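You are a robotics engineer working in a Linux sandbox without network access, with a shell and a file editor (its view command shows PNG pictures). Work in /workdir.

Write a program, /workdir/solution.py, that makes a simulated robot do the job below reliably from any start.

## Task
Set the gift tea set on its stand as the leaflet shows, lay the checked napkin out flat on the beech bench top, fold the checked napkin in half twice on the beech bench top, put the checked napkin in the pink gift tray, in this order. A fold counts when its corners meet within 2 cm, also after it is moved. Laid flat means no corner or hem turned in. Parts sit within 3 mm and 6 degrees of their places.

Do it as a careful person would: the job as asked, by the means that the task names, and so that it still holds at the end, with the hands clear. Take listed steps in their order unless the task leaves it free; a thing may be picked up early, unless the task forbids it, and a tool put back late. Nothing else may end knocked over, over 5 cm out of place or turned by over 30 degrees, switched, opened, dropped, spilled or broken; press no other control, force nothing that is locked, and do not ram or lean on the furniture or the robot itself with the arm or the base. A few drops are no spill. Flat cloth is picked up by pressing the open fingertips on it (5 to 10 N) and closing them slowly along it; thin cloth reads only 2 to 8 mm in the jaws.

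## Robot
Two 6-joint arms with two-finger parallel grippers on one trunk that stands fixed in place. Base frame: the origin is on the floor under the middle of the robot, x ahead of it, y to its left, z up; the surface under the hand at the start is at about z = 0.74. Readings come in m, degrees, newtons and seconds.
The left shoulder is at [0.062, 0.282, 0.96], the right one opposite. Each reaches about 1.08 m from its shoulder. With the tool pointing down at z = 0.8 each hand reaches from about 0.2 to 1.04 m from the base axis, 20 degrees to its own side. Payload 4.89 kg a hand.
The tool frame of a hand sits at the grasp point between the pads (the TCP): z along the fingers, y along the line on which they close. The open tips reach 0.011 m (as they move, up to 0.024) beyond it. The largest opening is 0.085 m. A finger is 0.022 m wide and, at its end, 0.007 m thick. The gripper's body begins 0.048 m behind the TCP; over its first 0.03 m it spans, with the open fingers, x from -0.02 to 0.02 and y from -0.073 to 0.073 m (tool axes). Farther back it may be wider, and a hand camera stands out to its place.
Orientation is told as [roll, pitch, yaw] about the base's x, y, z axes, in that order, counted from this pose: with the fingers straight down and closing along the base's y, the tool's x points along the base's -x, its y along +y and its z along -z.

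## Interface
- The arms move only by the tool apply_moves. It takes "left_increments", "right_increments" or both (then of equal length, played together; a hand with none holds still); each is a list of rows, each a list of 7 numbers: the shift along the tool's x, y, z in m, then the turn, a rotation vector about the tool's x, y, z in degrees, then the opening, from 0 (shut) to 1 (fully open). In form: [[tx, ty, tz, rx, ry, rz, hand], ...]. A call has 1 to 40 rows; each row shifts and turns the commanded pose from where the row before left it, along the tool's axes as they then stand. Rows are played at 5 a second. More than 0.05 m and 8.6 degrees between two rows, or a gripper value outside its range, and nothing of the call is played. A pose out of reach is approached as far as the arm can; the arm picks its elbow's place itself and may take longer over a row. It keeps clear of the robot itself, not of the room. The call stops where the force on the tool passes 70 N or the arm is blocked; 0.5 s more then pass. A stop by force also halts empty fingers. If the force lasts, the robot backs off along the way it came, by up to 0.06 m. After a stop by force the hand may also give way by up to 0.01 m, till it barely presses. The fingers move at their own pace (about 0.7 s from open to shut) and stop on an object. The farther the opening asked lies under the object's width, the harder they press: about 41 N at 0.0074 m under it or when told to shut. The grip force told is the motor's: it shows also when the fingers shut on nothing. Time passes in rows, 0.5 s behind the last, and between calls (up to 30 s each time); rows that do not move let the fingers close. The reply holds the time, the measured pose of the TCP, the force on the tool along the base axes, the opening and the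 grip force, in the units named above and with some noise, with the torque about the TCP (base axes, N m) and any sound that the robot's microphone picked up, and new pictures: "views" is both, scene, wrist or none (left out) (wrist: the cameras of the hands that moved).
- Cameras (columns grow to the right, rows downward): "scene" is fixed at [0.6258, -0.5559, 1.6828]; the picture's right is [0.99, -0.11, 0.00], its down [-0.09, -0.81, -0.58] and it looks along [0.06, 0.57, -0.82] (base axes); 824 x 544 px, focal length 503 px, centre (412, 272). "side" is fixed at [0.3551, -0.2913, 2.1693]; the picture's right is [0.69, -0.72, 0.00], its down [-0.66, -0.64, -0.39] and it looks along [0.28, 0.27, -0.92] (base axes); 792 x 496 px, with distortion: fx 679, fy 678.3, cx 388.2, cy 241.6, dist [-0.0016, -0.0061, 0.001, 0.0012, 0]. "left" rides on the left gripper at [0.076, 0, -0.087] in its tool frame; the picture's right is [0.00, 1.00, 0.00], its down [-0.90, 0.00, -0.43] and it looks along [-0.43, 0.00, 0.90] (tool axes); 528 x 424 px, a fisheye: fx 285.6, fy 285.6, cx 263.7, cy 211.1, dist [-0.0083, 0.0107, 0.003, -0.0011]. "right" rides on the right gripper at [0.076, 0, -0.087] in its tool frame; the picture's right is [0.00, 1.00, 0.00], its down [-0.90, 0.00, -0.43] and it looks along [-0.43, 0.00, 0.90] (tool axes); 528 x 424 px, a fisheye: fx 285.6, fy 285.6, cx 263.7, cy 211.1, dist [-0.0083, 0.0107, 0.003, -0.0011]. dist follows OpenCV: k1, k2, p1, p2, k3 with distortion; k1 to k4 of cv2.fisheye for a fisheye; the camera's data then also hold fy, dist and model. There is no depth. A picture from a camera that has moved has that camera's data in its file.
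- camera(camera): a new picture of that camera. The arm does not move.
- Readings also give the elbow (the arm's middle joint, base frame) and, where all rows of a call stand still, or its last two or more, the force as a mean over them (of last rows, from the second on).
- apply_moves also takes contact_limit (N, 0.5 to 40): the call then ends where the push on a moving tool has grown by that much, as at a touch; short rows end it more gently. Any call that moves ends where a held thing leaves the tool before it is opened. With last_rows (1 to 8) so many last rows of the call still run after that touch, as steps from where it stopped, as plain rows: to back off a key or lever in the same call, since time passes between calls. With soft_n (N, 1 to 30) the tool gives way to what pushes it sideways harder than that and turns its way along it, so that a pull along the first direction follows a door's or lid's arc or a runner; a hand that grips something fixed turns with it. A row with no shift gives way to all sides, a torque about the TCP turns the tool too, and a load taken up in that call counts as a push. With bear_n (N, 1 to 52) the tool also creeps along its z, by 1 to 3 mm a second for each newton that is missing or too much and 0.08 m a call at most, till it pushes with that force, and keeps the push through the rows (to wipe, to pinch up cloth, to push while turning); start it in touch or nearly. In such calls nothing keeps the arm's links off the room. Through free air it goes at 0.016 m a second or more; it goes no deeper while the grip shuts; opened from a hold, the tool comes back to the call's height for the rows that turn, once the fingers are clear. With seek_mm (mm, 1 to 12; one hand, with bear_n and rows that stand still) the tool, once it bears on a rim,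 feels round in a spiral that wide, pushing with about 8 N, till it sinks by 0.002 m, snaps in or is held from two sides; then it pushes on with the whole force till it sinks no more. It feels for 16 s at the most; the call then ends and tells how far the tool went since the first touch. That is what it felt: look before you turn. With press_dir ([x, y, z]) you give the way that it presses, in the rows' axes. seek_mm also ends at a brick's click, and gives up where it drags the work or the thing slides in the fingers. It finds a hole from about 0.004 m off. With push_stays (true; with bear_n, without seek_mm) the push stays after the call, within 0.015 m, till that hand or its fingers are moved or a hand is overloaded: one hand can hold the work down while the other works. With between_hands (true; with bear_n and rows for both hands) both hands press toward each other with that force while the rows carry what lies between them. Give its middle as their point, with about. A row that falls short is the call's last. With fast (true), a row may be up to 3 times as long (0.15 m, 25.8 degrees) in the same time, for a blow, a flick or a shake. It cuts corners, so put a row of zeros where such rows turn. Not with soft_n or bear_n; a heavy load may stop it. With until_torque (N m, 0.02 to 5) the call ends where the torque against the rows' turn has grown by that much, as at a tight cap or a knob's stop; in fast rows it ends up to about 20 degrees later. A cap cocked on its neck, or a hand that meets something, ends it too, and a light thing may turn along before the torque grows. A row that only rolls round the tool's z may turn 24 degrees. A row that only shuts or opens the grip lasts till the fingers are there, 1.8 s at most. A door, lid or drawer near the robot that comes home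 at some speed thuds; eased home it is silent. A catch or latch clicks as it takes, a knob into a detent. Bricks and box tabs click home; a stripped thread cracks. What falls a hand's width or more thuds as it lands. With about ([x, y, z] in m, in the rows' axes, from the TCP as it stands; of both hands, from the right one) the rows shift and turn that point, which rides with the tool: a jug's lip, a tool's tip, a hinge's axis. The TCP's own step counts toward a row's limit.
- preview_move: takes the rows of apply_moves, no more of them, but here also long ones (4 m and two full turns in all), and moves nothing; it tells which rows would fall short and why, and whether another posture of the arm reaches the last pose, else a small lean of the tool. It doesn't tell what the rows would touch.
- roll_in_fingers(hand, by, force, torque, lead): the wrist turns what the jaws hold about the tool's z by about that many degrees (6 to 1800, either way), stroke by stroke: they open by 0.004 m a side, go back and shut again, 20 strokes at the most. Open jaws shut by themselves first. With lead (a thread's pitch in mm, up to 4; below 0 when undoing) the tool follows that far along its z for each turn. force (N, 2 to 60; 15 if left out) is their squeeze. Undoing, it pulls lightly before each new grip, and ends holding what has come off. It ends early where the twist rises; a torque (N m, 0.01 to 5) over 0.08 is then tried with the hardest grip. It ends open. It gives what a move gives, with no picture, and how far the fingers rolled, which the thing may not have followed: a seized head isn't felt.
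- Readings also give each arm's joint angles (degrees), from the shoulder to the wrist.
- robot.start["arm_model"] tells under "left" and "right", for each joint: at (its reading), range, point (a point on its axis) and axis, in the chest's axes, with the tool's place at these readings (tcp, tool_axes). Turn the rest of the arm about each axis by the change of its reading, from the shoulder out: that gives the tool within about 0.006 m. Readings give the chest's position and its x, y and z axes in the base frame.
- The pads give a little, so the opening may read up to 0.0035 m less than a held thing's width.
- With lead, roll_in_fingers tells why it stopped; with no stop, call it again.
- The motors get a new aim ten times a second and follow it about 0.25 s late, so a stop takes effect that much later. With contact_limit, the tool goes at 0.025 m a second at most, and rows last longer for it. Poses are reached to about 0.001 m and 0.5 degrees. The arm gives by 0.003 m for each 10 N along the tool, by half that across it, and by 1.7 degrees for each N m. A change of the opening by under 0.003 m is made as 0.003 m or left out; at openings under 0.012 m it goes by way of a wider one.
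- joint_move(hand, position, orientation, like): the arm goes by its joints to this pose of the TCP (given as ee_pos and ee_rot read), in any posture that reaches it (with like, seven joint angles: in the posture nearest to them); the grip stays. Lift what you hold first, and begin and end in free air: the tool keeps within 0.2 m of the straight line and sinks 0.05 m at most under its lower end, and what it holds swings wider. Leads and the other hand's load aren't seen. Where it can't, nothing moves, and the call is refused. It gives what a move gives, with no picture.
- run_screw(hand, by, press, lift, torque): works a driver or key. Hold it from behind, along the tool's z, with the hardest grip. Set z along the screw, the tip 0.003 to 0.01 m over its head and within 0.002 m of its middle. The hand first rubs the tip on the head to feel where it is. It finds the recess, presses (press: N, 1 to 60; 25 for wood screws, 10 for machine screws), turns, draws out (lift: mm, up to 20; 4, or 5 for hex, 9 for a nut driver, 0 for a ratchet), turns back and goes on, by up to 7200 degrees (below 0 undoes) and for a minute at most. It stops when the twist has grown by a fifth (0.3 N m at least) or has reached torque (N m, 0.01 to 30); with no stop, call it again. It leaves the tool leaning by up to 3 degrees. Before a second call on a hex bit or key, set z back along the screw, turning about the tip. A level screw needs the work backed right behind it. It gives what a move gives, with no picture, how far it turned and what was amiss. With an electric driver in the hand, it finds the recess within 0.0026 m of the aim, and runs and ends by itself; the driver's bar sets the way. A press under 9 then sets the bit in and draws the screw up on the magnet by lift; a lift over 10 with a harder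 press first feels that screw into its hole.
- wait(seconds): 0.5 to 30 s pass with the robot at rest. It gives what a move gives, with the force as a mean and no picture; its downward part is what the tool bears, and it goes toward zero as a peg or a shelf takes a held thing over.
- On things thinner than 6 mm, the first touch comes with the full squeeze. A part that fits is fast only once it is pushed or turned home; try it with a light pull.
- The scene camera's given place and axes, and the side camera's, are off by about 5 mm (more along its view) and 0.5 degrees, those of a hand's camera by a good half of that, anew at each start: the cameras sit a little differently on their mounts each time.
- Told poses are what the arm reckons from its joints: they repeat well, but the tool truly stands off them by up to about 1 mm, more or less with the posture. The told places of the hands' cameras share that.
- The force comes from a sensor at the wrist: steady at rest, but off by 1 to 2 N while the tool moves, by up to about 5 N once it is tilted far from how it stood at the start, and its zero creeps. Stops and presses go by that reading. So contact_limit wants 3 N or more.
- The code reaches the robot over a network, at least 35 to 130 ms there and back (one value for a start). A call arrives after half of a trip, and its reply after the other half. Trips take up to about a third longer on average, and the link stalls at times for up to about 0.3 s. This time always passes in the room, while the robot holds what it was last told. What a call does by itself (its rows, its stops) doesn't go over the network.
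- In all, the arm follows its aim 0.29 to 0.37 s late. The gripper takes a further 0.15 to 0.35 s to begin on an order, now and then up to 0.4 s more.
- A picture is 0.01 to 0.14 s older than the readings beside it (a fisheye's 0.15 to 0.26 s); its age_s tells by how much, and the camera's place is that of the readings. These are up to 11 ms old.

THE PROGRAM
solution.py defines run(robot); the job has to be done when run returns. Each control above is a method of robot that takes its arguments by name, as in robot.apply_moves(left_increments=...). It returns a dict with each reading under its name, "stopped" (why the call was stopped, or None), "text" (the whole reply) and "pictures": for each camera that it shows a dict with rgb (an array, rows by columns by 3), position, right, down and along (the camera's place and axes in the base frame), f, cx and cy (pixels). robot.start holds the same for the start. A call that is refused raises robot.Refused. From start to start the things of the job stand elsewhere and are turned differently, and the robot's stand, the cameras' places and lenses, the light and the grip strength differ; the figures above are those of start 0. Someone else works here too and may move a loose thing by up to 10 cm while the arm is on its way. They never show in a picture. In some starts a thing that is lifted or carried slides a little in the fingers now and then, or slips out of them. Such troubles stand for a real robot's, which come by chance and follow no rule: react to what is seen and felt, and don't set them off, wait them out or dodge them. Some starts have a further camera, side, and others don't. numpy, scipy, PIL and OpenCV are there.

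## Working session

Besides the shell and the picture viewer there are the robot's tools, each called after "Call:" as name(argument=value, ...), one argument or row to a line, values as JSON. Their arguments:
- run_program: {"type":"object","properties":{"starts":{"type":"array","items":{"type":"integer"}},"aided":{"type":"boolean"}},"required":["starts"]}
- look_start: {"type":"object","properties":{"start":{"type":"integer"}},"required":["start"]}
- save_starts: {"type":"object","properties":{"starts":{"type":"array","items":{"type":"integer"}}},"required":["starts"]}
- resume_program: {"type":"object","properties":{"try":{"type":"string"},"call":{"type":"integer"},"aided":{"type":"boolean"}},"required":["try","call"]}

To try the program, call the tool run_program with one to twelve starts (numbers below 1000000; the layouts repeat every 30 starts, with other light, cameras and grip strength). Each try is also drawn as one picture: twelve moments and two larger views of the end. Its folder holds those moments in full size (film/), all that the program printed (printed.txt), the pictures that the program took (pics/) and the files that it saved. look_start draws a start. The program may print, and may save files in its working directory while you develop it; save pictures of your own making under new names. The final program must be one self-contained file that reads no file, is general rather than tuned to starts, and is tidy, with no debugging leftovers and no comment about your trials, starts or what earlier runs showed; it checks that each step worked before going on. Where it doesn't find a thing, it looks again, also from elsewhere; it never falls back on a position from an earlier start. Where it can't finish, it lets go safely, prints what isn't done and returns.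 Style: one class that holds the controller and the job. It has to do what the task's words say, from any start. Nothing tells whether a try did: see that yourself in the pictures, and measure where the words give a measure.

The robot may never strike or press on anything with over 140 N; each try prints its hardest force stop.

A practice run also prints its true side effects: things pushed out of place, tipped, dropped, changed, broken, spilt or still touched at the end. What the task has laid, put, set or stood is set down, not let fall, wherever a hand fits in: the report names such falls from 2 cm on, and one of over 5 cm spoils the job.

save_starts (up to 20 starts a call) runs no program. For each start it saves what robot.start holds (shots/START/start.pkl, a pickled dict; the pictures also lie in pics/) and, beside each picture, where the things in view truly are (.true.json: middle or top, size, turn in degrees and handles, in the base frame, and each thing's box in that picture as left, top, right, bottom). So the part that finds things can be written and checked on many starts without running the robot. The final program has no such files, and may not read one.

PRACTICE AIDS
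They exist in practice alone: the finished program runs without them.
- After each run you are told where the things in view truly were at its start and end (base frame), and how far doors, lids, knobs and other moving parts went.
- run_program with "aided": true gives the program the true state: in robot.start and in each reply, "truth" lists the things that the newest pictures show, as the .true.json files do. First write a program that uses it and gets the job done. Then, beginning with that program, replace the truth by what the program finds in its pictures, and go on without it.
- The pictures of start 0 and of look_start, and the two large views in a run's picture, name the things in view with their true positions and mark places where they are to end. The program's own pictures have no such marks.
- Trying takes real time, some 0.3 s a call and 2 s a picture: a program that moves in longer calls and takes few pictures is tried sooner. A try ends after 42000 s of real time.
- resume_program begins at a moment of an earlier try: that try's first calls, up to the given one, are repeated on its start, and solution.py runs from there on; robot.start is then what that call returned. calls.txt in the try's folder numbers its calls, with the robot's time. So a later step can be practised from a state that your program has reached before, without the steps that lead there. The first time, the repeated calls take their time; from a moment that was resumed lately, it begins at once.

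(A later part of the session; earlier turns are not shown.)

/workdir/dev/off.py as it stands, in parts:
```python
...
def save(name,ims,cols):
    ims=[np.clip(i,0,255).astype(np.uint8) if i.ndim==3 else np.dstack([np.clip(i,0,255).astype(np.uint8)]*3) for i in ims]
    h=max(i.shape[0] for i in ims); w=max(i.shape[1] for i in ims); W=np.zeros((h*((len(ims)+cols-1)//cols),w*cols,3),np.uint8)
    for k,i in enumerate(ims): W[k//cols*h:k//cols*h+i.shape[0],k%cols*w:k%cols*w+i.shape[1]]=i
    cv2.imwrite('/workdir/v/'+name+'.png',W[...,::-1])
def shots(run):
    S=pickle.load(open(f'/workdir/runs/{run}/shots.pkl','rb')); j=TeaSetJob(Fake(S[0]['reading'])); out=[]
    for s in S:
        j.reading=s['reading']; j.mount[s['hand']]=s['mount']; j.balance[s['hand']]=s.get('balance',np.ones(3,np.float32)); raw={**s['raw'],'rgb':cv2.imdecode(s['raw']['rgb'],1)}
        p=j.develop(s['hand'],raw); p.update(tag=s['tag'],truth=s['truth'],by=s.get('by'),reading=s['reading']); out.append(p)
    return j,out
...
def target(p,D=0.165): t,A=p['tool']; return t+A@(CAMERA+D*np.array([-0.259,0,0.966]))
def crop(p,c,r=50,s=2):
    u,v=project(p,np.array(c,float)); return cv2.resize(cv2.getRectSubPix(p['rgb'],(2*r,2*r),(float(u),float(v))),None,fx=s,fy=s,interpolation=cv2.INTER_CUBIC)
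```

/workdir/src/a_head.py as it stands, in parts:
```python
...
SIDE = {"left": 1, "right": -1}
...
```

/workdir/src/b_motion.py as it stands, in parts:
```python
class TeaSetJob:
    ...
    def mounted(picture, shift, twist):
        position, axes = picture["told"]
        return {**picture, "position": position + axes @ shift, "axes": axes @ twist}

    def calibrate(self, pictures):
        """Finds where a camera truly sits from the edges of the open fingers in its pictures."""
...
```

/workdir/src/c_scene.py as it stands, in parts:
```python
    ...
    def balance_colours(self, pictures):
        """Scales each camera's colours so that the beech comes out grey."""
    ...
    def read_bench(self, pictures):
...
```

```bash
cd /workdir && cat src/a_head.py src/b_motion.py
```

```text
"""Sets the gift tea set on its stand, then lays out, folds and trays the checked napkin."""
import contextlib
import itertools

import cv2
import numpy as np
from scipy.ndimage import gaussian_filter1d, map_coordinates
from scipy.optimize import least_squares, minimize
from scipy.spatial.transform import Rotation

UP = np.array([0.0, 0.0, 1.0])
SIDE = {"left": 1, "right": -1}
OTHER = {"left": "right", "right": "left"}

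# The robot: lengths in m, openings as fractions of the widest one.
JAWS = 0.085
TIP = 0.024
CAMERA = np.array([0.076, 0.0, -0.087])
JOINT_LOW = np.array([-165, -42, 16, -60, 22, -170])
JOINT_HIGH = np.array([165, 105, 154, 265, 158, 170])
LINK_RADII = np.array([0.06, 0.06, 0.05, 0.05, 0.05, 0.045, 0.035, 0.035, 0.02])
PAD_EDGES = np.array([[[12.4, 42.6, -21.3], [12.4, 42.6, 1.7]], [[8.9, 43.1, 10.7], [8.9, 47.6, 10.7]],
                      [[-4.6, 42.6, 10.7], [6.4, 42.6, 10.7]]]) / 1000

# The things of the job: half length, half width and height.
BENCH = 0.74
STAND = (0.1, 0.058, 0.014)
BOARD = (0.115, 0.07, 0.013)
TRAY = (0.11, 0.11, 0.022)
NAPKIN = 0.297
GATHER = 0.036
RIDGE = 0.07
SEATS = np.array([[0.0, 0.0245], [-0.072, -0.0315], [-0.024, -0.0315], [0.024, -0.0315], [0.072, -0.0315]])
SEAT_RADII = np.array([0.0194, 0.0157, 0.0157, 0.0157, 0.0157])


def unit(v):
    v = np.asarray(v, float)
    return v / (np.linalg.norm(v) + 1e-12)


def level(v, z=0.0):
    """The point over or under v at the height z."""
    return np.array([v[0], v[1], z], float)


def heading(degrees):
    return np.array([np.cos(np.radians(degrees)), np.sin(np.radians(degrees)), 0.0])


def bearing_of(v):
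    return np.degrees(np.arctan2(v[1], v[0]))


def angle(a, b):
    return np.degrees(np.arccos(np.clip(unit(a) @ unit(b), -1, 1)))


def turn(axis, degrees):
    return Rotation.from_rotvec(unit(axis) * np.radians(degrees)).as_matrix()


def swing(a, b):
    """The shortest turn that takes the direction a to b, as a rotation vector."""
    return unit(np.cross(a, b)) * np.radians(angle(a, b))


def tool(camera_side, toward=UP, lean=0.0):
    """Axes of a tool that points down, its body then leaned toward a level direction."""
    x = unit(level(camera_side))
    axes = np.column_stack([x, np.cross(-UP, x), -UP])
    return turn(np.cross(UP, toward), lean) @ axes if lean else axes


def project(picture, points):
    """Pixels at which a hand camera shows the points."""
    q = (points - picture["position"]) @ picture["axes"]
    r = np.hypot(q[..., 0], q[..., 1]) + 1e-12
    t = np.arctan2(r, q[..., 2])
    k, t2 = picture["dist"], t * t
    scale = t * (1 + t2 * (k[0] + t2 * (k[1] + t2 * (k[2] + t2 * k[3])))) / r
    return q[..., :2] * scale[..., None] * picture["focal"] + picture["centre"]


def tones(image, blur=0.7):
    """Blueness, greenness and brightness of an image in which the beech is grey."""
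    red, green, blue = np.log(cv2.GaussianBlur(image, (0, 0), blur) + 4).transpose(2, 0, 1)
    return blue - red, green - red - 0.45 * (blue - red), green


def grown(mask, cells):
    """The mask grown, or below zero shrunk, by so many cells."""
    size = 2 * int(round(abs(cells))) + 1
    disc = cv2.getStructuringElement(cv2.MORPH_ELLIPSE, (size, size))
    return (cv2.dilate if cells > 0 else cv2.erode)(mask.astype(np.uint8), disc) > 0


def blobs(mask, least):
    """The connected parts of a mask that have at least so many cells, largest first."""
    _, labels, stats, _ = cv2.connectedComponentsWithStats(mask.astype(np.uint8))
    areas = stats[1:, cv2.CC_STAT_AREA]
    return [labels == i + 1 for i in np.argsort(-areas) if areas[i] >= least]


def rectangle(points):
    """Middle, yaw and side lengths of the least rectangle round these points of the bench."""
    middle, sides, yaw = cv2.minAreaRect((points[:, :2] * 1000).astype(np.float32))
    return level(middle) / 1000 + BENCH * UP, yaw, np.array(sides) / 1000


def box_gap(points, place, size):
    """Distance of the points from a box that stands on the bench at place (middle, yaw); below zero inside."""
    local = (points - place[0]) @ turn(UP, place[1])
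    out = np.abs(local - [0, 0, size[2] - 1]) - [size[0], size[1], 1]
    return np.linalg.norm(np.maximum(out, 0), axis=-1) + np.minimum(out.max(-1), 0)


def arm(hand, p, axes):
    """Joint angles and link segments of the arm that holds its tool there; None out of reach."""
    side, z = SIDE[hand], axes[:, 2]
    base, wrist = np.array([0.06, 0.42 * side, 0.96]), p - 0.242 * z
    w = wrist - base
    radius = np.hypot(w[0], w[1])
    if radius < 0.15:
        return None
    pan = np.arctan2(w[1], w[0]) + side * np.arcsin(0.134 / radius)
    out = np.array([np.cos(pan), np.sin(pan), 0.0])
    inward = side * np.array([out[1], -out[0], 0.0])
    bend = unit(np.cross(inward, z)) * side
    u, v = w @ out - 0.1 * bend @ out, w[2] - 0.1 * bend[2]
    cosine = (u * u + v * v - 0.425 ** 2 - 0.392 ** 2) / (2 * 0.425 * 0.392)
    if abs(cosine) > 0.99:
        return None
    elbow = np.arccos(cosine)
    shoulder = np.arctan2(u, v) - np.arctan2(0.392 * np.sin(elbow), 0.425 + 0.392 * cosine)
    joints = np.degrees([-side * pan, shoulder, elbow, shoulder + elbow + np.arctan2(bend[2], bend @ out),
                         np.arccos(z @ inward), side * np.arctan2(-axes[:, 1] @ bend, -axes[:, 0] @ bend)])
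    joints[3] = (joints[3] + 76) % 360 - 76
    knee, cuff = base + 0.425 * (np.sin(shoulder) * out + np.cos(shoulder) * UP), base + u * out + v * UP
    links = [(base + 0.138 * inward, knee + 0.138 * inward), (knee + 0.16 * inward, knee), (knee, cuff),
             (cuff, cuff + 0.134 * inward), (wrist - 0.1 * bend, wrist), (wrist, p - 0.1 * z),
             (p + axes @ CAMERA, p + axes @ [-0.04, 0, -0.1]),
             (p + axes @ [0, -0.04, -0.05], p + axes @ [0, 0.04, -0.05]), (p - 0.05 * z, p)]
    return joints, np.array(links)


def link_points(links):
    steps = np.linspace(0, 1, 7)[None, :, None]
    return (links[:, :1] + (links[:, 1:] - links[:, :1]) * steps).reshape(-1, 3), np.repeat(LINK_RADII, 7)


def arm_gap(links, others):
    (a, ra), (b, rb) = link_points(links), link_points(others)
    return (np.linalg.norm(a[:, None] - b, axis=-1) - ra[:, None] - rb).min()


def reach(hand, p, axes):
    """Like arm, but None also where a joint is near its end."""
    found = arm(hand, p, axes)
    return found if found and (found[0] > JOINT_LOW).all() and (found[0] < JOINT_HIGH).all() else None


def tip_reach(opening):
    return np.interp(opening, [0, 0.15, 0.3, 0.45, 0.6, 0.8, 1], [23.9, 24.4, 23.7, 22.8, 20.7, 16.7, 10.9]) / 1000


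def gripper_sections(opening):
    """Cross-sections of one finger and its links: inner y, outer y, half width in x, z (tool axes)."""
    a, z = opening * JAWS / 2, tip_reach(opening)
    return np.array([[a, a + 0.008, 0.011, z], [a, a + 0.009, 0.011, z - 0.02], [a, a + 0.014, 0.011, z - 0.037],
                     [a, a + 0.031, 0.0135, z - 0.045], [a * 0.7, a + 0.033, 0.0195, z - 0.056],
                     [0, 0.06 + 0.013 * opening, 0.02, -0.062], [0, 0.05, 0.038, -0.08], [0, 0.045, 0.045, -0.2]])


def gripper_points(opening, spacing=0.006):
    """Points on the gripper and on its camera, in tool axes."""
    sections, points = gripper_sections(opening), []
    for a, b in zip(sections, sections[1:]):
        for t in np.linspace(0, 1, min(5, 2 + int((a[3] - b[3]) / spacing)))[:-1]:
            inner, outer, half, z = a + t * (b - a)
            points += [(x * half, s * y, z) for x in (-1, 0, 1) for y in np.linspace(inner, outer, 3) for s in (-1, 1)]
    box = CAMERA + np.array(list(itertools.product((-0.015, 0.02), (-0.022, 0, 0.022), (-0.03, 0.01))))
    return np.vstack([points, box])


def between(hand, start, goal, fractions):
    """Poses on the way from start to goal; the tool rolls the way its last joint can go."""
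    (p, axes), (p1, axes1) = start, goal
    tilt, roll = turns(hand, start, goal)
    return [(p + f * (p1 - p), Rotation.from_rotvec(tilt * f).as_matrix() @ axes @ turn(UP, roll * f))
            for f in fractions]


def turns(hand, start, goal):
    tilt = swing(start[1][:, 2], goal[1][:, 2])
    rest = (Rotation.from_rotvec(tilt).as_matrix() @ start[1]).T @ goal[1]
    roll = np.degrees(np.arctan2(rest[1, 0], rest[0, 0]))
    a, b = arm(hand, *start), arm(hand, *goal)
    if a and b:
        roll += 360 * np.round((SIDE[hand] * (a[0][5] - b[0][5]) - roll) / 360)
    return tilt, roll


class Trouble(Exception):
    """A step could not be done as planned."""


class TeaSetJob:
    """Controller of the two arms and the job that they do."""

    def __init__(self, robot):
        self.robot = robot
        self.reading = robot.start
        self.opening = {hand: 1.0 for hand in SIDE}
        self.mount = {hand: (np.zeros(3), np.eye(3)) for hand in SIDE}
        self.balance = {hand: np.ones(3, np.float32) for hand in SIDE}
        self.front = self.right_edge = self.leaflet = self.stand = self.board = None
        self.tray = self.tray_home = self.napkin = None

    # ------------------------------------------------------------------ motion

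    def pose(self, hand):
        turned = Rotation.from_euler("xyz", self.reading[hand + "_ee_rot"], degrees=True).as_matrix()
        return np.array(self.reading[hand + "_ee_pos"], float), turned @ np.diag([-1.0, 1.0, -1.0])

    def width(self, hand):
        return self.reading[hand + "_opening"]

    def holding(self, hand):
        return self.opening[hand] < 0.05 and self.width(hand) > 0.0007

    def force(self, hand):
        return np.array(self.reading[hand + "_contact_force"], float)

    @staticmethod
    def to(p=None, axes=None, opening=None, rows=1):
        """A waypoint; what is left out stays as it is."""
        return p, axes, opening, rows

    def move(self, ways, step=0.04, degrees=8.0, **options):
        """Plays the hands' waypoints together. True if a touch ended the move early."""
        now = {hand: (self.pose(hand), self.opening[hand]) for hand in ways}
        rows = {hand: [] for hand in ways}
        for waypoints in itertools.zip_longest(*ways.values(), fillvalue=self.to()):
            goals, count = {}, 1
            for hand, (p, axes, opening, least) in zip(ways, waypoints):
                start, was = now[hand]
                goal = (start[0] if p is None else p, start[1] if axes is None else axes)
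                goals[hand] = (goal, was if opening is None else float(np.clip(opening, 0, 1)))
                tilt, roll = turns(hand, start, goal)
                count = max(count, least, int(np.ceil(np.linalg.norm(goal[0] - start[0]) / step)),
                            int(np.ceil(np.hypot(np.degrees(np.linalg.norm(tilt)), roll) / degrees)))
            for hand, (goal, opening) in goals.items():
                poses = between(hand, now[hand][0], goal, np.linspace(0, 1, count + 1))
                for (p, axes), (p1, axes1), g in zip(poses, poses[1:], np.linspace(now[hand][1], opening, count + 1)[1:]):
                    spin = Rotation.from_matrix(axes.T @ axes1).as_rotvec(degrees=True)
                    rows[hand].append([float(v) for v in (*((p1 - p) @ axes), *spin, g)])
            now = goals
        for first in range(0, len(rows[hand]), 40):
            chunk = {hand + "_increments": rows[hand][first:first + 40] for hand in ways}
            self.reading = self.robot.apply_moves(**chunk, **options)
            for hand in ways:
                self.opening[hand] = chunk[hand + "_increments"][-1][6]
            if self.reading["stopped"]:
                if "contact_limit" in options:
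                    return True
                raise Trouble("a move was stopped: " + self.reading["stopped"])
        for hand, ((p, axes), _) in now.items():
            if not options and np.linalg.norm(self.pose(hand)[0] - p) > 0.008:
                raise Trouble(f"the {hand} hand fell short of its place")
        return False

    def go(self, hand, *waypoints, **options):
        return self.move({hand: list(waypoints)}, **options)

    def free(self, poses):
        """Whether the arms reach these poses, clear of each other, the bench and the leaflet."""
        arms = {hand: reach(hand, *poses[hand]) if hand in poses else arm(hand, *self.pose(hand)) for hand in SIDE}
        if any(arms[hand] is None for hand in poses):
            return False
        for hand in poses:
            points, radii = link_points(arms[hand][1])
            points, radii = points[:-14], radii[:-14]
            if (points[:, 2] - radii < BENCH).any() or (self.leaflet_gap(points) < radii + 0.005).any():
                return False
        return None in arms.values() or arm_gap(arms["left"][1], arms["right"][1]) > 0.014

    def leaflet_gap(self, points):
        """Distance of the points from the wedge that the leaning leaflet fills."""
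        if self.leaflet is None:
            return np.ones(len(points))
        foot, back, half = self.leaflet
        q = points - foot
        return np.max([0.59 * q[:, 2] - 0.81 * q @ back, np.abs(q @ np.cross(UP, back)) - half, q[:, 2] - 0.27], 0)

    def passable(self, stations):
        """Whether the way through these stations (each: hand -> pose) is free."""
        if not all(self.free(station) for station in stations[1:]):
            return False
        for a, b in zip(stations, stations[1:]):
            ways = {hand: between(hand, a[hand], b[hand], np.linspace(0, 1, 7)[1:-1]) for hand in b}
            if not all(self.free(dict(zip(ways, poses))) for poses in zip(*ways.values())):
                return False
        return True

    @staticmethod
    def aloft(pose, floor):
        """The pose, raised till all of the gripper is above the floor."""
        p, axes = pose
        lowest = p[2] + min((gripper_points(opening, 1) @ axes[2]).min() for opening in (0, 1))
        return p + max(0.0, floor - lowest) * UP, axes

    def route(self, goals, floor=BENCH + 0.1):
        """Stations that take the hands to their goals over everything on the bench, or None."""
        start = {hand: self.pose(hand) for hand in goals}
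        lifted, above = ({hand: self.aloft(poses[hand], floor) for hand in goals} for poses in (start, goals))
        rest = {hand: np.array([0.5, 0.3 * SIDE[hand], floor + 0.1]) for hand in goals}
        resting = [{hand: (rest[hand], tool(poses[hand][1][:, 0])) for hand in goals} for poses in (lifted, above)]
        for start, first in itertools.product(([lifted], [lifted, *resting]), (None, *goals)[:2 * len(goals) - 1]):
            stations = start + ([{**start[-1], first: above[first]}] if first else []) + [above, goals]
            if self.passable(stations):
                return stations
        return None

    def travel(self, goals, opening=None, floor=BENCH + 0.1):
        stations = self.route(goals, floor)
        if stations is None:
            self.park(*(OTHER[hand] for hand in goals))
            stations = self.route(goals, floor)
        if stations is None:
            raise Trouble("no free way for the arm")
        self.move({hand: [self.to(*station[hand], opening if i else None) for i, station in enumerate(stations)]
                   + [self.to(rows=2)] for hand in goals})

    def ways_aside(self, hand):
        """A free way that takes the hand to its resting place beside the work, or None; and the plainest way there."""
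        place, now = np.array([0.45, 0.47 * SIDE[hand], 1.0]), self.pose(hand)
        start = self.aloft(now, BENCH + 0.07)
        upright = tool(start[1][:, 0])
        goals = [(place, tool(side)) for side in (upright[:, 0], heading(180), heading(90 * SIDE[hand]))]
        detours = [[], [(start[0] + 0.03 * UP, upright)], [(np.array([0.6, start[0][1] + 0.1 * SIDE[hand], 0.93]), upright)]]
        ways = [[start, *detour, goal] for detour in detours for goal in goals]
        return next((way for way in ways if self.passable([{hand: pose} for pose in [now, *way]])), None), ways[4]

    def park(self, *hands):
        for hand in (hand for hand in hands if not self.holding(hand)):
            way, blind = self.ways_aside(hand)
            if np.linalg.norm(self.pose(hand)[0] - blind[-1][0]) > 0.01:
                other = None if way else self.ways_aside(OTHER[hand])[0]
                if other and not self.holding(OTHER[hand]):
                    self.go(OTHER[hand], *(self.to(*pose) for pose in other))
                    way = self.ways_aside(hand)[0]
                self.go(hand, *(self.to(*pose) for pose in way or blind))

    def effort(self, hand, pose):
        """How far the joints have to go to this pose, in degrees."""
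        a, b = arm(hand, *self.pose(hand)), arm(hand, *pose)
        return np.abs(a[0] - b[0]).max() + 0.3 * abs(b[0][5]) if a and b else 360.0

    # ------------------------------------------------------------------ pictures

    def shoot(self, hand):
        return self.develop(hand, self.robot.camera(camera=hand)["pictures"][hand])

    def develop(self, hand, raw):
        """A hand camera's picture with its calibrated place and a mask of what the gripper leaves visible."""
        p, axes = self.pose(hand)
        picture = {"rgb": raw["rgb"] * self.balance[hand], "hand": hand, "tool": (p, axes), "dist": raw["dist"],
                   "focal": np.array([raw["f"], raw["fy"]]), "centre": np.array([raw["cx"], raw["cy"]]),
                   "told": (np.array(raw["position"]), np.column_stack([raw["right"], raw["down"], raw["along"]]))}
        picture = self.mounted(picture, *self.mount[hand])
        rows, columns = np.indices(raw["rgb"].shape[:2])
        seen = (np.hypot(columns - raw["cx"], rows - raw["cy"]) < 1.02 * raw["f"]).astype(np.uint8)
        sections = gripper_sections(np.clip(self.width(hand) / JAWS, 0, 1))[:-1]
        for a, b, side in ((a, b, side) for a, b in zip(sections, sections[1:]) for side in (-1, 1)):
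            corners = [(x * (s[2] + 0.001), side * y, s[3] + 0.001) for s in (a, b) for x in (-1, 1)
                       for y in np.linspace(s[0] - 0.002, s[1] + 0.003, 4)]
            pixels = project(picture, p + np.array(corners) @ axes.T)
            cv2.fillConvexPoly(seen, cv2.convexHull(pixels.round().astype(np.int32)), 0)
        picture["seen"] = seen
        return picture

    @staticmethod
    def mounted(picture, shift, twist):
        position, axes = picture["told"]
        return {**picture, "position": position + axes @ shift, "axes": axes @ twist}

    def calibrate(self, pictures):
        """Finds where a camera truly sits from the edges of the open fingers in its pictures."""
        first = pictures[0]
        p, axes = first["tool"]
        shade = np.mean([np.log(cv2.GaussianBlur(picture["rgb"][..., 0], (0, 0), 0.8) + 4) for picture in pictures], 0)
        edges = np.linspace(PAD_EDGES[:, 0], PAD_EDGES[:, 1], 12)
        points = p + np.stack([edges, edges * [1, -1, 1]]) @ axes.T
        along = np.diff(project(first, points[:, [0, -1]]), axis=1)
        across = along[..., ::-1] * [1, -1] / np.linalg.norm(along, axis=-1, keepdims=True)
        across *= np.array([[-1, 1, 1], [1, -1, -1]])[:, None, :, None]

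        def dullness(millimetres):
            pixels = project(self.mounted(first, np.array(millimetres) / 1000, np.eye(3)), points)
            light, dark = (map_coordinates(shade, (pixels + s * across).T[::-1], order=1) for s in (1, -1))
            return -np.sqrt(np.maximum((light - dark).mean(1), 0)).sum()

        rough = min(itertools.product(range(-9, 10), range(-9, 10), range(-12, 13, 2)), key=dullness)
        fine = minimize(dullness, rough, method="Nelder-Mead", options={"initial_simplex": rough + np.eye(4, 3)})
        self.mount[first["hand"]] = (fine.x / 1000, np.eye(3))
        for picture in pictures:
            picture.update(self.mounted(picture, *self.mount[first["hand"]]))

    @staticmethod
    def viewpoint(target, distance, bearing, tilt):
        """Tool pose whose camera sees the target from that bearing, tilt degrees off the vertical."""
        side = heading(bearing)
        axes = tool(side, side, tilt - 15)
        return target - axes @ (CAMERA + distance * np.array([-0.259, 0, 0.966])), axes

    def look(self, hands, target, distance, bearings=range(0, 360, 45), tilts=(5, 15, 30)):
        """A picture of the target from the handiest of these viewpoints, or None."""
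        for tilt in tilts:
            options = [(hand, self.viewpoint(target, distance, bearing, tilt)) for hand in hands for bearing in bearings]
            options = [(hand, pose) for hand, pose in options if reach(hand, *pose)]
            for hand, pose in sorted(options, key=lambda option: self.effort(*option)):
                if np.linalg.norm(level(self.pose(OTHER[hand])[0] - target)) < 0.27 or not self.route({hand: pose}):
                    self.park(OTHER[hand])
                if self.route({hand: pose}):
                    self.travel({hand: pose}, 1.0)
                    return self.shoot(hand)
        return None

    @staticmethod
    def plan_view(pictures, low, high, cell, z=BENCH):
        """The plane at height z as seen from straight above: colours, what was seen, and the cells' places."""
        x, y = np.meshgrid(np.arange(low[0], high[0], cell), np.arange(low[1], high[1], cell), indexing="ij")
        places = np.stack([x, y, np.full_like(x, z)], -1)
        image, best = np.ones(places.shape, np.float32), np.zeros(x.shape)
        for picture in pictures:
            u, v = project(picture, places).astype(np.float32).transpose(2, 0, 1)
            rays = picture["position"] - places
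            steep = rays[..., 2] / (rays ** 2).sum(-1) * cv2.remap(picture["seen"], u, v, cv2.INTER_NEAREST)
            better = steep > best
            image[better] = cv2.remap(picture["rgb"], u, v, cv2.INTER_LINEAR, borderMode=cv2.BORDER_REPLICATE)[better]
            best = np.maximum(best, steep)
        return image, best > 0, places
```

```bash
cd /workdir && cat src/c_scene.py src/e_tray.py
```

```text
    # ------------------------------------------------------------------ the bench and what is on it

    def overview(self, shift=0.0):
        """Four pictures that cover the near part of the bench."""
        pictures = []
        for x, tilt in ((0.43, 0), (0.76, 20)):
            targets = {"left": np.array([x, 0.33 + shift, BENCH]), "right": np.array([x, -0.22 + shift, BENCH])}
            self.travel({hand: self.viewpoint(targets[hand], 0.42, 180, tilt) for hand in SIDE}, 1.0)
            pictures += [self.shoot(hand) for hand in SIDE]
        return pictures

    def balance_colours(self, pictures):
        """Scales each camera's colours so that the beech comes out grey."""
        for hand in SIDE:
            own = [picture for picture in pictures if picture["hand"] == hand]
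            image, seen, _ = self.plan_view(own, (0.46, 0.2 * SIDE[hand] - 0.15), (0.85, 0.2 * SIDE[hand] + 0.4), 0.005)
            ratios = np.log((image[seen] + 1) / (image[seen][:, 1:2] + 1))
            warm = ratios[:, 2] < np.median(ratios[:, 2]) + 0.1
            gains = np.exp(-np.median(ratios[warm], 0)).astype(np.float32)
            self.balance[hand] = self.balance[hand] * gains
            for picture in own:
                picture["rgb"] = picture["rgb"] * gains

    def survey(self):
        for shift in (0.0, 0.07, -0.07):
            pictures = self.overview(shift)
            self.balance_colours(pictures)
            for hand in SIDE:
                self.calibrate([picture for picture in pictures if picture["hand"] == hand])
            if self.read_bench(pictures):
                return pictures
        raise Trouble("the bench, the stand or the tray was not found")

    def read_bench(self, pictures):
        cell = 0.003
        image, seen, places = self.plan_view(pictures, (0.2, -0.7), (1.1, 0.8), cell)
        blue, green, _ = tones(image)
        wood = seen & (blue < 0.3) & (np.abs(green) < 0.1)
        xs, ys = places[:, 0, 0], places[0, :, 1]
        across = wood[:, (ys > -0.3) & (ys < 0.55)].mean(1) > 0.5
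        if not across.any():
            return False
        self.front = xs[across.argmax()] + 0.01
        self.right_edge = ys[(wood[(xs > self.front) & (xs < self.front + 0.45)].mean(0) > 0.35).argmax()] + 0.008
        on_bench = seen & (places[..., 0] > self.front) & (places[..., 1] > self.right_edge)
        cloth = self.cloth_mask(image, on_bench, cell)
        self.napkin = places[cloth].mean(0) if cloth.any() else None
        paper = on_bench & ~grown(cloth, 3) & (blue > 0.3) & (green > -0.12) & (places[..., 0] > self.front + 0.36)
        paper &= (places[..., 1] > self.right_edge + 0.2) & (places[..., 1] < self.right_edge + 1.1)
        for blob in blobs(grown(grown(paper, -2), 2), 0.01 / cell ** 2)[:1]:
            self.leaflet = self.foot_line(places[blob])
        self.tray = self.tray_home = self.find_tray(pictures)
        self.stand = self.find_stand(pictures)
        self.board = self.find_board(pictures) if self.stand else None
        return None not in (self.tray, self.stand, self.board)

    @staticmethod
    def foot_line(points):
        """Middle, backward direction and half length of the edge on which the leaflet stands."""
        hull = cv2.approxPolyDP(cv2.convexHull(points[:, :2].astype(np.float32)), 0.004, True)[:, 0]
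        edges = [(level(a, BENCH), level(b, BENCH)) for a, b in zip(hull, np.roll(hull, -1, 0))]
        a, b = max(edges, key=lambda e: (e[0][1] - e[1][1]) - 0.7 * abs(e[0][0] - e[1][0]))
        length = np.linalg.norm(b - a)
        return (a + b) / 2, np.cross(UP, unit(b - a)), max(length / 2, 0.42 - length / 2)

    def find_tray(self, pictures):
        cell = 0.002
        image, seen, places = self.plan_view(pictures, (0.2, -0.7), (1.2, 0.3), cell, BENCH + TRAY[2])
        pink = grown(grown(seen & (tones(image)[1] < -0.11), 2), -2)
        for blob in blobs(pink, 0.004 / cell ** 2)[:2]:
            middle, yaw, sides = rectangle(places[blob])
            if np.abs(sides - 2 * TRAY[0]).max() < 0.025:
                ray = min((middle - picture["position"] for picture in pictures), key=np.linalg.norm)
                for axis, side in zip((heading(yaw), heading(yaw + 90)), sides):
                    middle += axis * np.clip(ray @ axis / 0.15, -1, 1) * (side / 2 - TRAY[0])
                return middle, (yaw + 45) % 90 - 45
        return None

    @staticmethod
    def match(maps, pattern, places, reach_out, yaws):
        """Place (middle, yaw) and score of the best fit of pattern(x, y, yaw), one layer for each map."""
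        cell = places[1, 0, 0] - places[0, 0, 0]
        n = int(reach_out / cell)
        x, y = np.mgrid[-n:n + 1, -n:n + 1] * cell
        best = (-np.inf, None)
        for yaw in yaws:
            c, s, _ = heading(yaw)
            layers = pattern(c * x + s * y, c * y - s * x, yaw)
            score = sum(cv2.filter2D(m.astype(np.float32), -1, layer.astype(np.float32), borderType=cv2.BORDER_CONSTANT)
                        for m, layer in zip(maps, layers))
            i = np.unravel_index(score.argmax(), score.shape)
            if score[i] > best[0]:
                best = (score[i], (level(places[i], BENCH), float(yaw)))
        return best

    def find_stand(self, pictures):
        """The stand is a pale sheet with five dark seats."""
        image, seen, places = self.plan_view(pictures, (self.front, -0.2), (self.front + 0.45, 0.75), 0.003, BENCH + STAND[2])
        blue, green, bright = tones(image, 1.2)
        dark = np.clip(cv2.morphologyEx(bright, cv2.MORPH_BLACKHAT, np.ones((17, 17))) / 0.5, 0, 1) * seen
        pale = np.clip(blue / 0.25, 0, 1) * (blue < 0.9) * (green > -0.12) * seen

        def pattern(x, y, _):
            seat = np.any([np.hypot(x - u, y - v) < r - 0.002 for (u, v), r in zip(SEATS, SEAT_RADII)], 0)
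            sheet = (np.abs(x) < STAND[0]) & (np.abs(y) < STAND[1])
            around = (np.abs(x) < STAND[0] + 0.012) & (np.abs(y) < STAND[1] + 0.012) & ~sheet
            return seat / seat.sum() - (sheet & ~seat) / (sheet & ~seat).sum(), 0.5 * (sheet / sheet.sum() - around / around.sum())

        score, place = self.match((dark, pale), pattern, places, 0.135, np.arange(0, 360, 3))
        self.scores = [score]
        return place if score > 0.45 else None

    def find_board(self, pictures):
        """The board has the bench's colour, so it is found by the shade outside its four edges."""
        rises = 0
        for picture in pictures:
            image, seen, places = self.plan_view([picture], (self.front + 0.1, -0.1), (self.front + 0.5, 0.7), 0.002, BENCH + BOARD[2])
            blue, green, bright = tones(image, 0.6)
            wood = grown(seen, -3) & grown((blue < 0.3) & (np.abs(green) < 0.1), -2) & (box_gap(places, self.stand, STAND) > 0.008)
            slopes = [cv2.blur(slope * wood, size) for slope, size in zip(np.gradient(bright), ((5, 1), (1, 5)))]
            rises = np.maximum(rises, [np.clip((sign * slope - 0.015) / 0.06, 0, 1) for slope in slopes for sign in (1, -1)])

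        def pattern(x, y, _):
            def edge(across, along, length):
                weight = (np.exp(-(across / 0.0025) ** 2) - 0.25 * np.exp(-((across - 0.01) / 0.005) ** 2)) * (np.abs(along) < length)
                return weight / weight[weight > 0].sum()
            return [edge(BOARD[1] - sign * y, x, BOARD[0]) for sign in (1, -1)] + [edge(BOARD[0] + sign * x, y, BOARD[1]) for sign in (1, -1)]

        score, place = self.match(rises, pattern, places, 0.14, np.arange(66, 115, 1.5))
        self.scores.append(score)
        return place if score > 0.6 else None

    @staticmethod
    def cloth_mask(image, where, cell):
        """The napkin: what is paler than beech close to blue checks."""
        blue, green, _ = tones(image, 0.7)
        bluer = cv2.morphologyEx(blue, cv2.MORPH_TOPHAT, np.ones((2 * int(0.008 / cell) + 1,) * 2))
        checks = grown(where & (blue > 0.68) & (bluer > 0.15) & (green > -0.15), 0.013 / cell)
        mask = where & checks & (blue > 0.27) & (green > -0.15)
        found = blobs(grown(grown(mask, 1), -1), 0.0012 / cell ** 2)
        if not found:
            return np.zeros_like(where)
        outlines, _ = cv2.findContours(found[0].astype(np.uint8), cv2.RETR_EXTERNAL, cv2.CHAIN_APPROX_NONE)
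        return cv2.fillPoly(np.zeros(mask.shape, np.uint8), outlines, 1) > 0

    # ------------------------------------------------------------------ the tray

    @staticmethod
    def touching(point, axes, opening=0.0):
        """Pose with the middle of the fingertips over the point and the lower fingertip at its height."""
        tips = gripper_points(opening, 1)[:18] @ axes[2]
        return level(point - tip_reach(opening) * axes[:, 2], point[2] - tips.min()), axes

    def clear(self, poses, opening=0.2, tray=True):
        """Whether the grippers at these poses keep off the tea set, the board, the leaflet and the tray."""
        boxes = [(self.stand, (*STAND[:2], 0.085), 0.015), (self.board, BOARD, 0.005)] + [(self.tray, TRAY, 0.006)] * tray
        for p, axes in poses.values():
            points = p + gripper_points(opening, 0.02) @ axes.T
            if (self.leaflet_gap(points) < 0.01).any() or any(box_gap(points, *box[:2]).min() < box[2] for box in boxes):
                return False
        return True

    def see_tray(self):
        picture = self.look(["right"], self.tray[0], 0.36, (180, 135, 225, 90, 270), (10, 25, 40))
        found = (self.find_tray([picture]) if picture else None) or self.find_tray(self.overview())
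        if found is None:
            raise Trouble("the tray was not found")
        self.tray = found

    def slide_tray(self, middle, yaw):
        """Takes the tray by its near wall and slides it to that place."""
        for attempt in range(4):
            self.see_tray()
            twist = (yaw - self.tray[1] + 45) % 90 - 45
            if np.linalg.norm(self.tray[0] - middle) < 0.018 and abs(twist) < 8:
                return
            for wall, side in itertools.product((180, 270, 90), (-90, 90)):
                start, goal = (self.touching(c + (TRAY[0] - 0.003) * heading(a + wall) + 0.009 * UP, tool(heading(a + wall + side)))
                               for c, a in (self.tray, (middle, self.tray[1] + twist)))
                stations = [{"right": self.aloft(start, BENCH + 0.05)}, {"right": start}, {"right": goal}]
                if self.carriable(stations) and self.clear(stations[1], 0.55, tray=False):
                    break
            else:
                raise Trouble("the tray is out of reach")
            self.travel(stations[0], 0.55)
            if not self.go("right", self.to(*start), step=0.005, contact_limit=4):
                self.go("right", self.to(opening=0.1, rows=4), self.to(opening=0.02), self.to(rows=3))
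                try:
                    self.go("right", self.to(*goal), step=0.015, degrees=4)
                except Trouble:
                    pass
                self.go("right", self.to(opening=0.25), self.to(rows=3))
                self.tray = (middle, yaw)
            self.go("right", self.to(self.pose("right")[0] + 0.04 * UP), step=0.02)
        raise Trouble("the tray could not be moved to its place")

    def carriable(self, stations):
        """Whether the way is free and the tools roll the short way round on it."""
        return self.passable([stations[0], *stations]) and all(
            abs(turns(hand, a[hand], b[hand])[1]) < 175 for a, b in zip(stations, stations[1:]) for hand in b)
```

```bash
cd /workdir && cat dev/log.py dev/off.py dev/t_seat.py dev/m2.py dev/m4.py dev/state.py dev/sim.py truth.py; ls runs | tr '\n' ' '
```

```text
import pickle, time, traceback, base64, sys
class Proxy:
    def __init__(s,robot,job): s.r=robot; s.j=job; s.n=0; s.start=robot.start; s.Refused=robot.Refused; s.states={}
    def __getattr__(s,name):
        f=getattr(s.r,name)
        def call(**k):
            s.states[s.n]=pickle.dumps({a:v for a,v in s.j.__dict__.items() if a not in('robot','reading','shots','truth','seen_truth','lines')})
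            r=f(**k); s.n+=1; return r
        return call
class Dev(TeaSetJob):
    def __init__(self, robot):
        super().__init__(Proxy(robot,self)); self.shots=[]; self.tag=''; self.truth={}; self.note(robot.start); self.lines=open('log.txt','w')
        if STATE:
            n,st=pickle.loads(base64.b64decode(STATE)); self.__dict__.update(st); self.robot.n=n
            if 'left_ee_pos' not in self.reading: self.reading=robot.wait(seconds=0.5); self.robot.n+=1
            self.opening={h:float(min(1,self.width(h)/JAWS)) if self.width(h)>0.004 else 0.0 for h in SIDE}
    def note(self,r):
        T={}
        for t in r.get('truth') or []: T.setdefault(t['name'],[]).append(t)
        for k,v in T.items():
            if k!='gift teacup' or len(v)>=len(self.truth.get(k,[])): self.truth[k]=v
        self.seen_truth=T
    def log(self,*a):
        with np.printoptions(precision=4,suppress=True,legacy='1.25'): print(self.reading['time_s'],'#%d'%self.robot.n,' '.join(str(x) for x in a).replace('array','').replace('\n',''),file=self.lines,flush=True)
    def shoot(self,hand):
        r=self.robot.camera(camera=hand); self.note(r); raw=dict(r['pictures'][hand])
        self.shots.append(dict(hand=hand,raw={**raw,'rgb':cv2.imencode('.png',raw['rgb'])[1]},tag=self.tag,truth=self.seen_truth,mount=self.mount[hand],balance=self.balance[hand],call=self.robot.n,reading={k:v for k,v in self.reading.items() if k not in('pictures','truth','text','arm_model')}))
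        f=sys._getframe(1); names=[]
        while f and len(names)<4: names.append(f.f_code.co_name); f=f.f_back
        self.shots[-1]['by']=names
        nap=self.seen_truth.get('checked napkin')
        self.log('shot',len(self.shots)-1,hand,'/'.join(names[:3]),([[round(1000*o[0]),round(1000*o[1]),round(1000*o[2]-740)] for o in nap[0]['own_corners']],nap[0]['lies_open']) if nap and self.tag=='cloth' else '')
        return self.develop(hand,raw)
    def nap(self,label):
        self.note(self.robot.camera(camera='scene')); nap=self.seen_truth.get('checked napkin')
        if nap:
            C=np.array(nap[0]['own_corners']); D=sorted(round(1000*np.linalg.norm(a-b)) for a,b in itertools.combinations(C,2))
            self.log('NAP',label,[[round(1000*o[0]),round(1000*o[1]),round(1000*o[2]-740)] for o in C],D,nap[0]['lies_open'])
    def finish(self):
        self.robot.states[self.robot.n]=pickle.dumps({a:v for a,v in self.__dict__.items() if a not in('robot','reading','shots','truth','seen_truth','lines')})
        pickle.dump(self.shots,open('shots.pkl','wb')); pickle.dump(self.robot.states,open('states.pkl','wb'))
def run(robot):
    j=Dev(robot)
    try: main(j)
    except Exception as e: print(repr(e)[:200]); j.log(traceback.format_exc())
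    j.finish()
import pickle,sys,glob,json
src=''.join(open(f).read() for f in sorted(glob.glob('/workdir/src/[a-y]_*.py')))
exec(compile(src,'all','exec'))
class Fake:
    def __init__(s,start): s.start=start
def job(i): return TeaSetJob(Fake(pickle.load(open(f'/workdir/shots/{i}/start.pkl','rb'))))
def save(name,ims,cols):
    ims=[np.clip(i,0,255).astype(np.uint8) if i.ndim==3 else np.dstack([np.clip(i,0,255).astype(np.uint8)]*3) for i in ims]
    h=max(i.shape[0] for i in ims); w=max(i.shape[1] for i in ims); W=np.zeros((h*((len(ims)+cols-1)//cols),w*cols,3),np.uint8)
    for k,i in enumerate(ims): W[k//cols*h:k//cols*h+i.shape[0],k%cols*w:k%cols*w+i.shape[1]]=i
    cv2.imwrite('/workdir/v/'+name+'.png',W[...,::-1])
def shots(run):
    S=pickle.load(open(f'/workdir/runs/{run}/shots.pkl','rb')); j=TeaSetJob(Fake(S[0]['reading'])); out=[]
    for s in S:
        j.reading=s['reading']; j.mount[s['hand']]=s['mount']; j.balance[s['hand']]=s.get('balance',np.ones(3,np.float32)); raw={**s['raw'],'rgb':cv2.imdecode(s['raw']['rgb'],1)}
        p=j.develop(s['hand'],raw); p.update(tag=s['tag'],truth=s['truth'],by=s.get('by'),reading=s['reading']); out.append(p)
    return j,out
R21=['021_start%d'%i for i in (0,3,4,7,8,11,19,24,25,22)]
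def target(p,D=0.165): t,A=p['tool']; return t+A@(CAMERA+D*np.array([-0.259,0,0.966]))
def crop(p,c,r=50,s=2):
    u,v=project(p,np.array(c,float)); return cv2.resize(cv2.getRectSubPix(p['rgb'],(2*r,2*r),(float(u),float(v))),None,fx=s,fy=s,interpolation=cv2.INTER_CUBIC)
src=open('dev/t_fing.py').read().split("if __name__")[0]; exec(src)
np.set_printoptions(precision=2,suppress=True,linewidth=170)
from scipy.ndimage import map_coordinates
def seats(j,p,st,z):
    out=[]
    for (u,v),r in zip(SEATS,SEAT_RADII):
        c=level(st[0],z)+turn(UP,st[1])@[u,v,0]
        img,seen,pl=j.plan_view([p],c-0.027,c+0.027,0.0004,z)
        g=tones(img,1)[2]; ring=np.abs(np.linalg.norm(pl-c,axis=-1)-0.024)<0.002
        m=g<np.percentile(g[ring],60)-0.3
        b=blobs(grown(grown(m,4),-4),500)
        if not b or not seen.all(): out.append([np.nan]*3); continue
        h=cv2.convexHull(pl[b[0]][:,:2].astype(np.float32)*1000)[:,0]
        M=cv2.moments(h); out.append([M['m10']/M['m00'],M['m01']/M['m00'],np.sqrt(M['m00']/np.pi)])
    return np.array(out)
LL=[];ims=[]
for run in R21:
    j,P=shots(run); L=[p for p in P if p['hand']=='left']; v=calib(j,L[:5])[0]-BIAS if 0 else calib(j,L[:5])[0]-np.array(eval(sys.argv[1]))
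    j.balance_colours(P[:4]); j.read_bench(P[:4]); S=[p for p in P if p['tag']=='stand']
    t=S[0]['truth']['tea set stand'][0]; st=(np.array(t['centre']),t['yaw'])
    for name,vv in (('cal',v),):
        R=np.array([seats(j,j.mounted(p,vv/1000,np.eye(3)),st,0.754) for p in S])
        loc=(R[...,:2]-st[0][:2]*1000)@turn(UP,st[1])[:2,:2]
        print(run,v,'dev',(np.nanmean(loc-np.nanmean(loc,0),1)).ravel(),'span',np.nanmean(loc[:,4,0]-loc[:,1,0]).round(2),'world err',turn(UP,st[1])[:2,:2]@(np.nanmean(loc,(0,1))-[0,-20.5]),[round(np.degrees(np.arctan2(*p['tool'][1][1::-1,0]))) for p in S], 'cam',np.nanmean([ (R[k,:,:2]-np.nanmean(R[...,:2],0))@np.array([unit(level(p['tool'][1][:,0]))[:2],p['tool'][1][:2,1]]).T for k,p in enumerate(S)],(0,1))); LL.append(np.c_[np.nanmean(loc,0),np.nanmean(R[...,2],0)])
    if len(ims)<4:
        ims+=[j.plan_view([j.mounted(p,v/1000,np.eye(3))],st[0]-0.11,st[0]+0.11,0.0005,0.754)[0] for p in S[:2]]
print(np.nanmedian(LL,0),np.nanstd(LL,0))
save('cal',ims,4)
def main(j):
    j.survey(); j.park('left'); j.make_room(); j.tag='cloth'
    old=j.lay_out
    print(j.lay_out().round(3).tolist())
def main(j):
    if not STATE: j.survey(); j.park('left'); j.make_room()
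    j.tag='cloth'
    for n in (10,5):
        P=j.lay_out(n); j.log('flat',P); j.nap('flat')
        try:
            P=j.fold(P,True); P=j.fold(P,False); break
        except Trouble as t: j.log('TROUBLE',t,j.reading['stopped']); j.put_down()
    j.fetch_tray(P); j.log('tray',j.tray,j.tray_home)
    a=j.load_tray(P); j.nap('loaded'); j.see_folded(a,(NAPKIN/2,NAPKIN/2))
    j.slide_tray(*j.tray_home); j.park('left','right'); j.nap('end')
import sys,os,pickle,base64
if len(sys.argv)<3: print('STATE=None'); sys.exit()
run,n=sys.argv[1],int(sys.argv[2])
f=f'/workdir/runs/{run}/states.pkl'
if os.path.exists(f): st=pickle.loads(pickle.load(open(f,'rb'))[n])
else:
    exec(open('/workdir/dev/off.py').read())
    j,P=shots(run); j.balance_colours(P[:4]); [j.calibrate([p for p in P[:4] if p['hand']==h]) for h in SIDE]; j.read_bench(P[:4])
    j.slide_tray=lambda m,y: setattr(j,'tray',(m,y)); j.make_room(); j.tag='cloth'; j.napkin=np.array([j.front+0.2,j.lane,BENCH])
    st={a:v for a,v in j.__dict__.items() if a not in('robot','reading','slide_tray')}
print('STATE=%r'%base64.b64encode(pickle.dumps((n,st))).decode())
# kinematic dry run: a robot that only moves, and shows the saved pictures of a run
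exec(open('dev/off.py').read())
class Dry:
    class Refused(Exception): pass
    def __init__(s,reading): s.start=dict(reading); s.r=dict(reading); s.r['stopped']=None; s.r['text']=''
    def camera(s,camera): return {'pictures':{camera:None}}
    def apply_moves(s,**k):
        for h in SIDE:
            if h+'_increments' in k:
                p=np.array(s.r[h+'_ee_pos']); A=Rotation.from_euler('xyz',s.r[h+'_ee_rot'],degrees=True).as_matrix()@np.diag([-1.,1,-1])
                for row in k[h+'_increments']:
                    assert np.linalg.norm(row[:3])<=0.05 and np.linalg.norm(row[3:6])<=8.6
                    p=p+A@row[:3]; A=A@Rotation.from_rotvec(row[3:6],degrees=True).as_matrix()
                    if not arm(h,p,A): print('UNREACH',h,p)
                s.r[h+'_ee_pos']=p; s.r[h+'_ee_rot']=Rotation.from_matrix(A@np.diag([-1.,1,-1])).as_euler('xyz',degrees=True); s.r[h+'_opening']=max(0.002,row[6]*0.085)
        return dict(s.r)
import json,glob
def things(i):
    out=[]
    for f in sorted(glob.glob(f'/workdir/shots/{i}/pics/*.true.json')):
        for t in json.load(open(f))['things']:
            t=dict(t); t.pop('box',None)
            if t not in out: out.append(t)
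    return out
003_start6 004_start6 005_start6 006_start6 007_start36 007_start6 008_start15 008_start6 009_start6 010_start6 011_start6 012_start14 012_start18 012_start2 012_start8 013_start14 014_start14 015_start14 016_start14 017_start14 018_start14 019_start14 020_start14 021_start0 021_start11 021_start19 021_start22 021_start24 021_start25 021_start3 021_start4 021_start7 021_start8 022_start0 022_start11 022_start24 022_start25 022_start3 022_start7 023_start0 024_start0 025_start0 026_start0 026_start19 026_start25 026_start3 027_start0 027_start11 027_start19 027_start24 027_start25 027_start7 028_start0 028_start11 028_start19 028_start22 028_start24 028_start25 028_start7 028_start8 029_start22 030_start22 031_start22 032_start22 033_start22 034_start22 035_start22 036_start22 037_start22 038_start22 039_start0 039_start13 039_start19 039_start2 039_start24 039_start25 039_start28 039_start7 040_start0 
```

```bash
cd /workdir && cat > dev/t_parts.py <<'EOF'
exec(open('dev/off.py').read())
np.set_printoptions(precision=4,suppress=True,linewidth=170)
def prep(run):
    j,P=shots(run)
    j.balance_colours(P[:4])
    for p in P[4:]: p['rgb']=p['rgb']*j.balance[p['hand']]
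    for h in SIDE: j.calibrate([p for p in P[:4] if p['hand']==h])
    for p in P[4:]: p.update(j.mounted(p,*j.mount[p['hand']]))
    j.read_bench(P[:4])
    return j,P
if __name__=='__main__':
    ims=[]
    for run in sys.argv[1:]:
        j,P=prep('021_start'+run)
        for k in range(3):
            for p in [p for p in P if p['tag']=='part%d'%k]:
                ims.append(crop(p,target(p),70,2))
        print(run,{k:[{a:b for a,b in t.items() if a not in('box','name')} for t in v] for k,v in P[7]['truth'].items() if 'tea' in k or 'lid' in k or 'board' in k})
    save('sc',ims,6)
EOF
python3 dev/t_parts.py 0 4
```

```text
0 {'tea set stand': [{'centre': [0.565, 0.295, 0.747], 'size': [0.2, 0.116, 0.014], 'yaw': -86.0, 'tilt': 0, 'foot_top_z': [0.74, 0.754]}], 'gift teapot': [{'centre': [0.808, 0.175, 0.757], 'size': [0.069, 0.037, 0.047], 'yaw': 9.0, 'tilt': 93, 'foot_top_z': [0.73, 0.783]}], 'coiled teapot lid': [{'centre': [0.752, 0.293, 0.759], 'size': [0.023, 0.023, 0.026], 'yaw': -90.0, 'tilt': 0, 'foot_top_z': [0.746, 0.772]}], 'gift teacup': [{'centre': [0.757, 0.474, 0.756], 'size': [0.033, 0.03, 0.023], 'yaw': 49.0, 'tilt': 42, 'foot_top_z': [0.733, 0.779]}, {'centre': [0.673, 0.411, 0.764], 'size': [0.033, 0.03, 0.023], 'yaw': -32.0, 'tilt': 0, 'foot_top_z': [0.753, 0.776]}, {'centre': [0.68, 0.241, 0.764], 'size': [0.033, 0.03, 0.023], 'yaw': -102.0, 'tilt': 0, 'foot_top_z': [0.753, 0.776]}, {'centre': [0.789, 0.416, 0.764], 'size': [0.033, 0.03, 0.023], 'yaw': 83.0, 'tilt': 0, 'foot_top_z': [0.753, 0.776]}], 'tea set leaflet': [{'centre': [1.048, 0.221, 0.873], 'size': [0.42, 0.193, 0.265], 'yaw': -77.0, 'tilt': 0, 'foot_top_z': [0.74, 1.005]}], 'board of tea things': [{'centre': [0.72, 0.345, 0.746], 'size': [0.23, 0.14, 0.013], 'yaw': -90.0, 'tilt':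 0, 'foot_top_z': [0.74, 0.753]}]}
4 {'tea set stand': [{'centre': [0.485, 0.252, 0.747], 'size': [0.2, 0.116, 0.014], 'yaw': 118.0, 'tilt': 0, 'foot_top_z': [0.74, 0.754]}], 'gift teapot': [{'centre': [0.679, 0.384, 0.777], 'size': [0.069, 0.037, 0.047], 'yaw': 57.0, 'tilt': 0, 'foot_top_z': [0.753, 0.8]}], 'coiled teapot lid': [{'centre': [0.776, 0.316, 0.748], 'size': [0.023, 0.023, 0.026], 'yaw': 115.0, 'tilt': 121, 'foot_top_z': [0.728, 0.769]}], 'gift teacup': [{'centre': [0.593, 0.487, 0.752], 'size': [0.033, 0.03, 0.023], 'yaw': -177.0, 'tilt': 106, 'foot_top_z': [0.729, 0.774]}, {'centre': [0.706, 0.474, 0.756], 'size': [0.033, 0.03, 0.023], 'yaw': 44.0, 'tilt': 41, 'foot_top_z': [0.733, 0.779]}, {'centre': [0.62, 0.27, 0.764], 'size': [0.033, 0.03, 0.023], 'yaw': -12.0, 'tilt': 0, 'foot_top_z': [0.753, 0.776]}, {'centre': [0.766, 0.24, 0.752], 'size': [0.033, 0.03, 0.023], 'yaw': 98.0, 'tilt': 106, 'foot_top_z': [0.729, 0.774]}], 'board of tea things': [{'centre': [0.67, 0.345, 0.746], 'size': [0.23, 0.14, 0.013], 'yaw': -90.0, 'tilt': 0, 'foot_top_z': [0.74, 0.753]}], 'tea set leaflet': [{'centre': [0.989, 0.289, 0.873], 'size': [0.42, 0.193, 0.265], 'yaw': -100.0, 'tilt': 0, 'foot_top_z': [0.74, 1.005]}]}
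```

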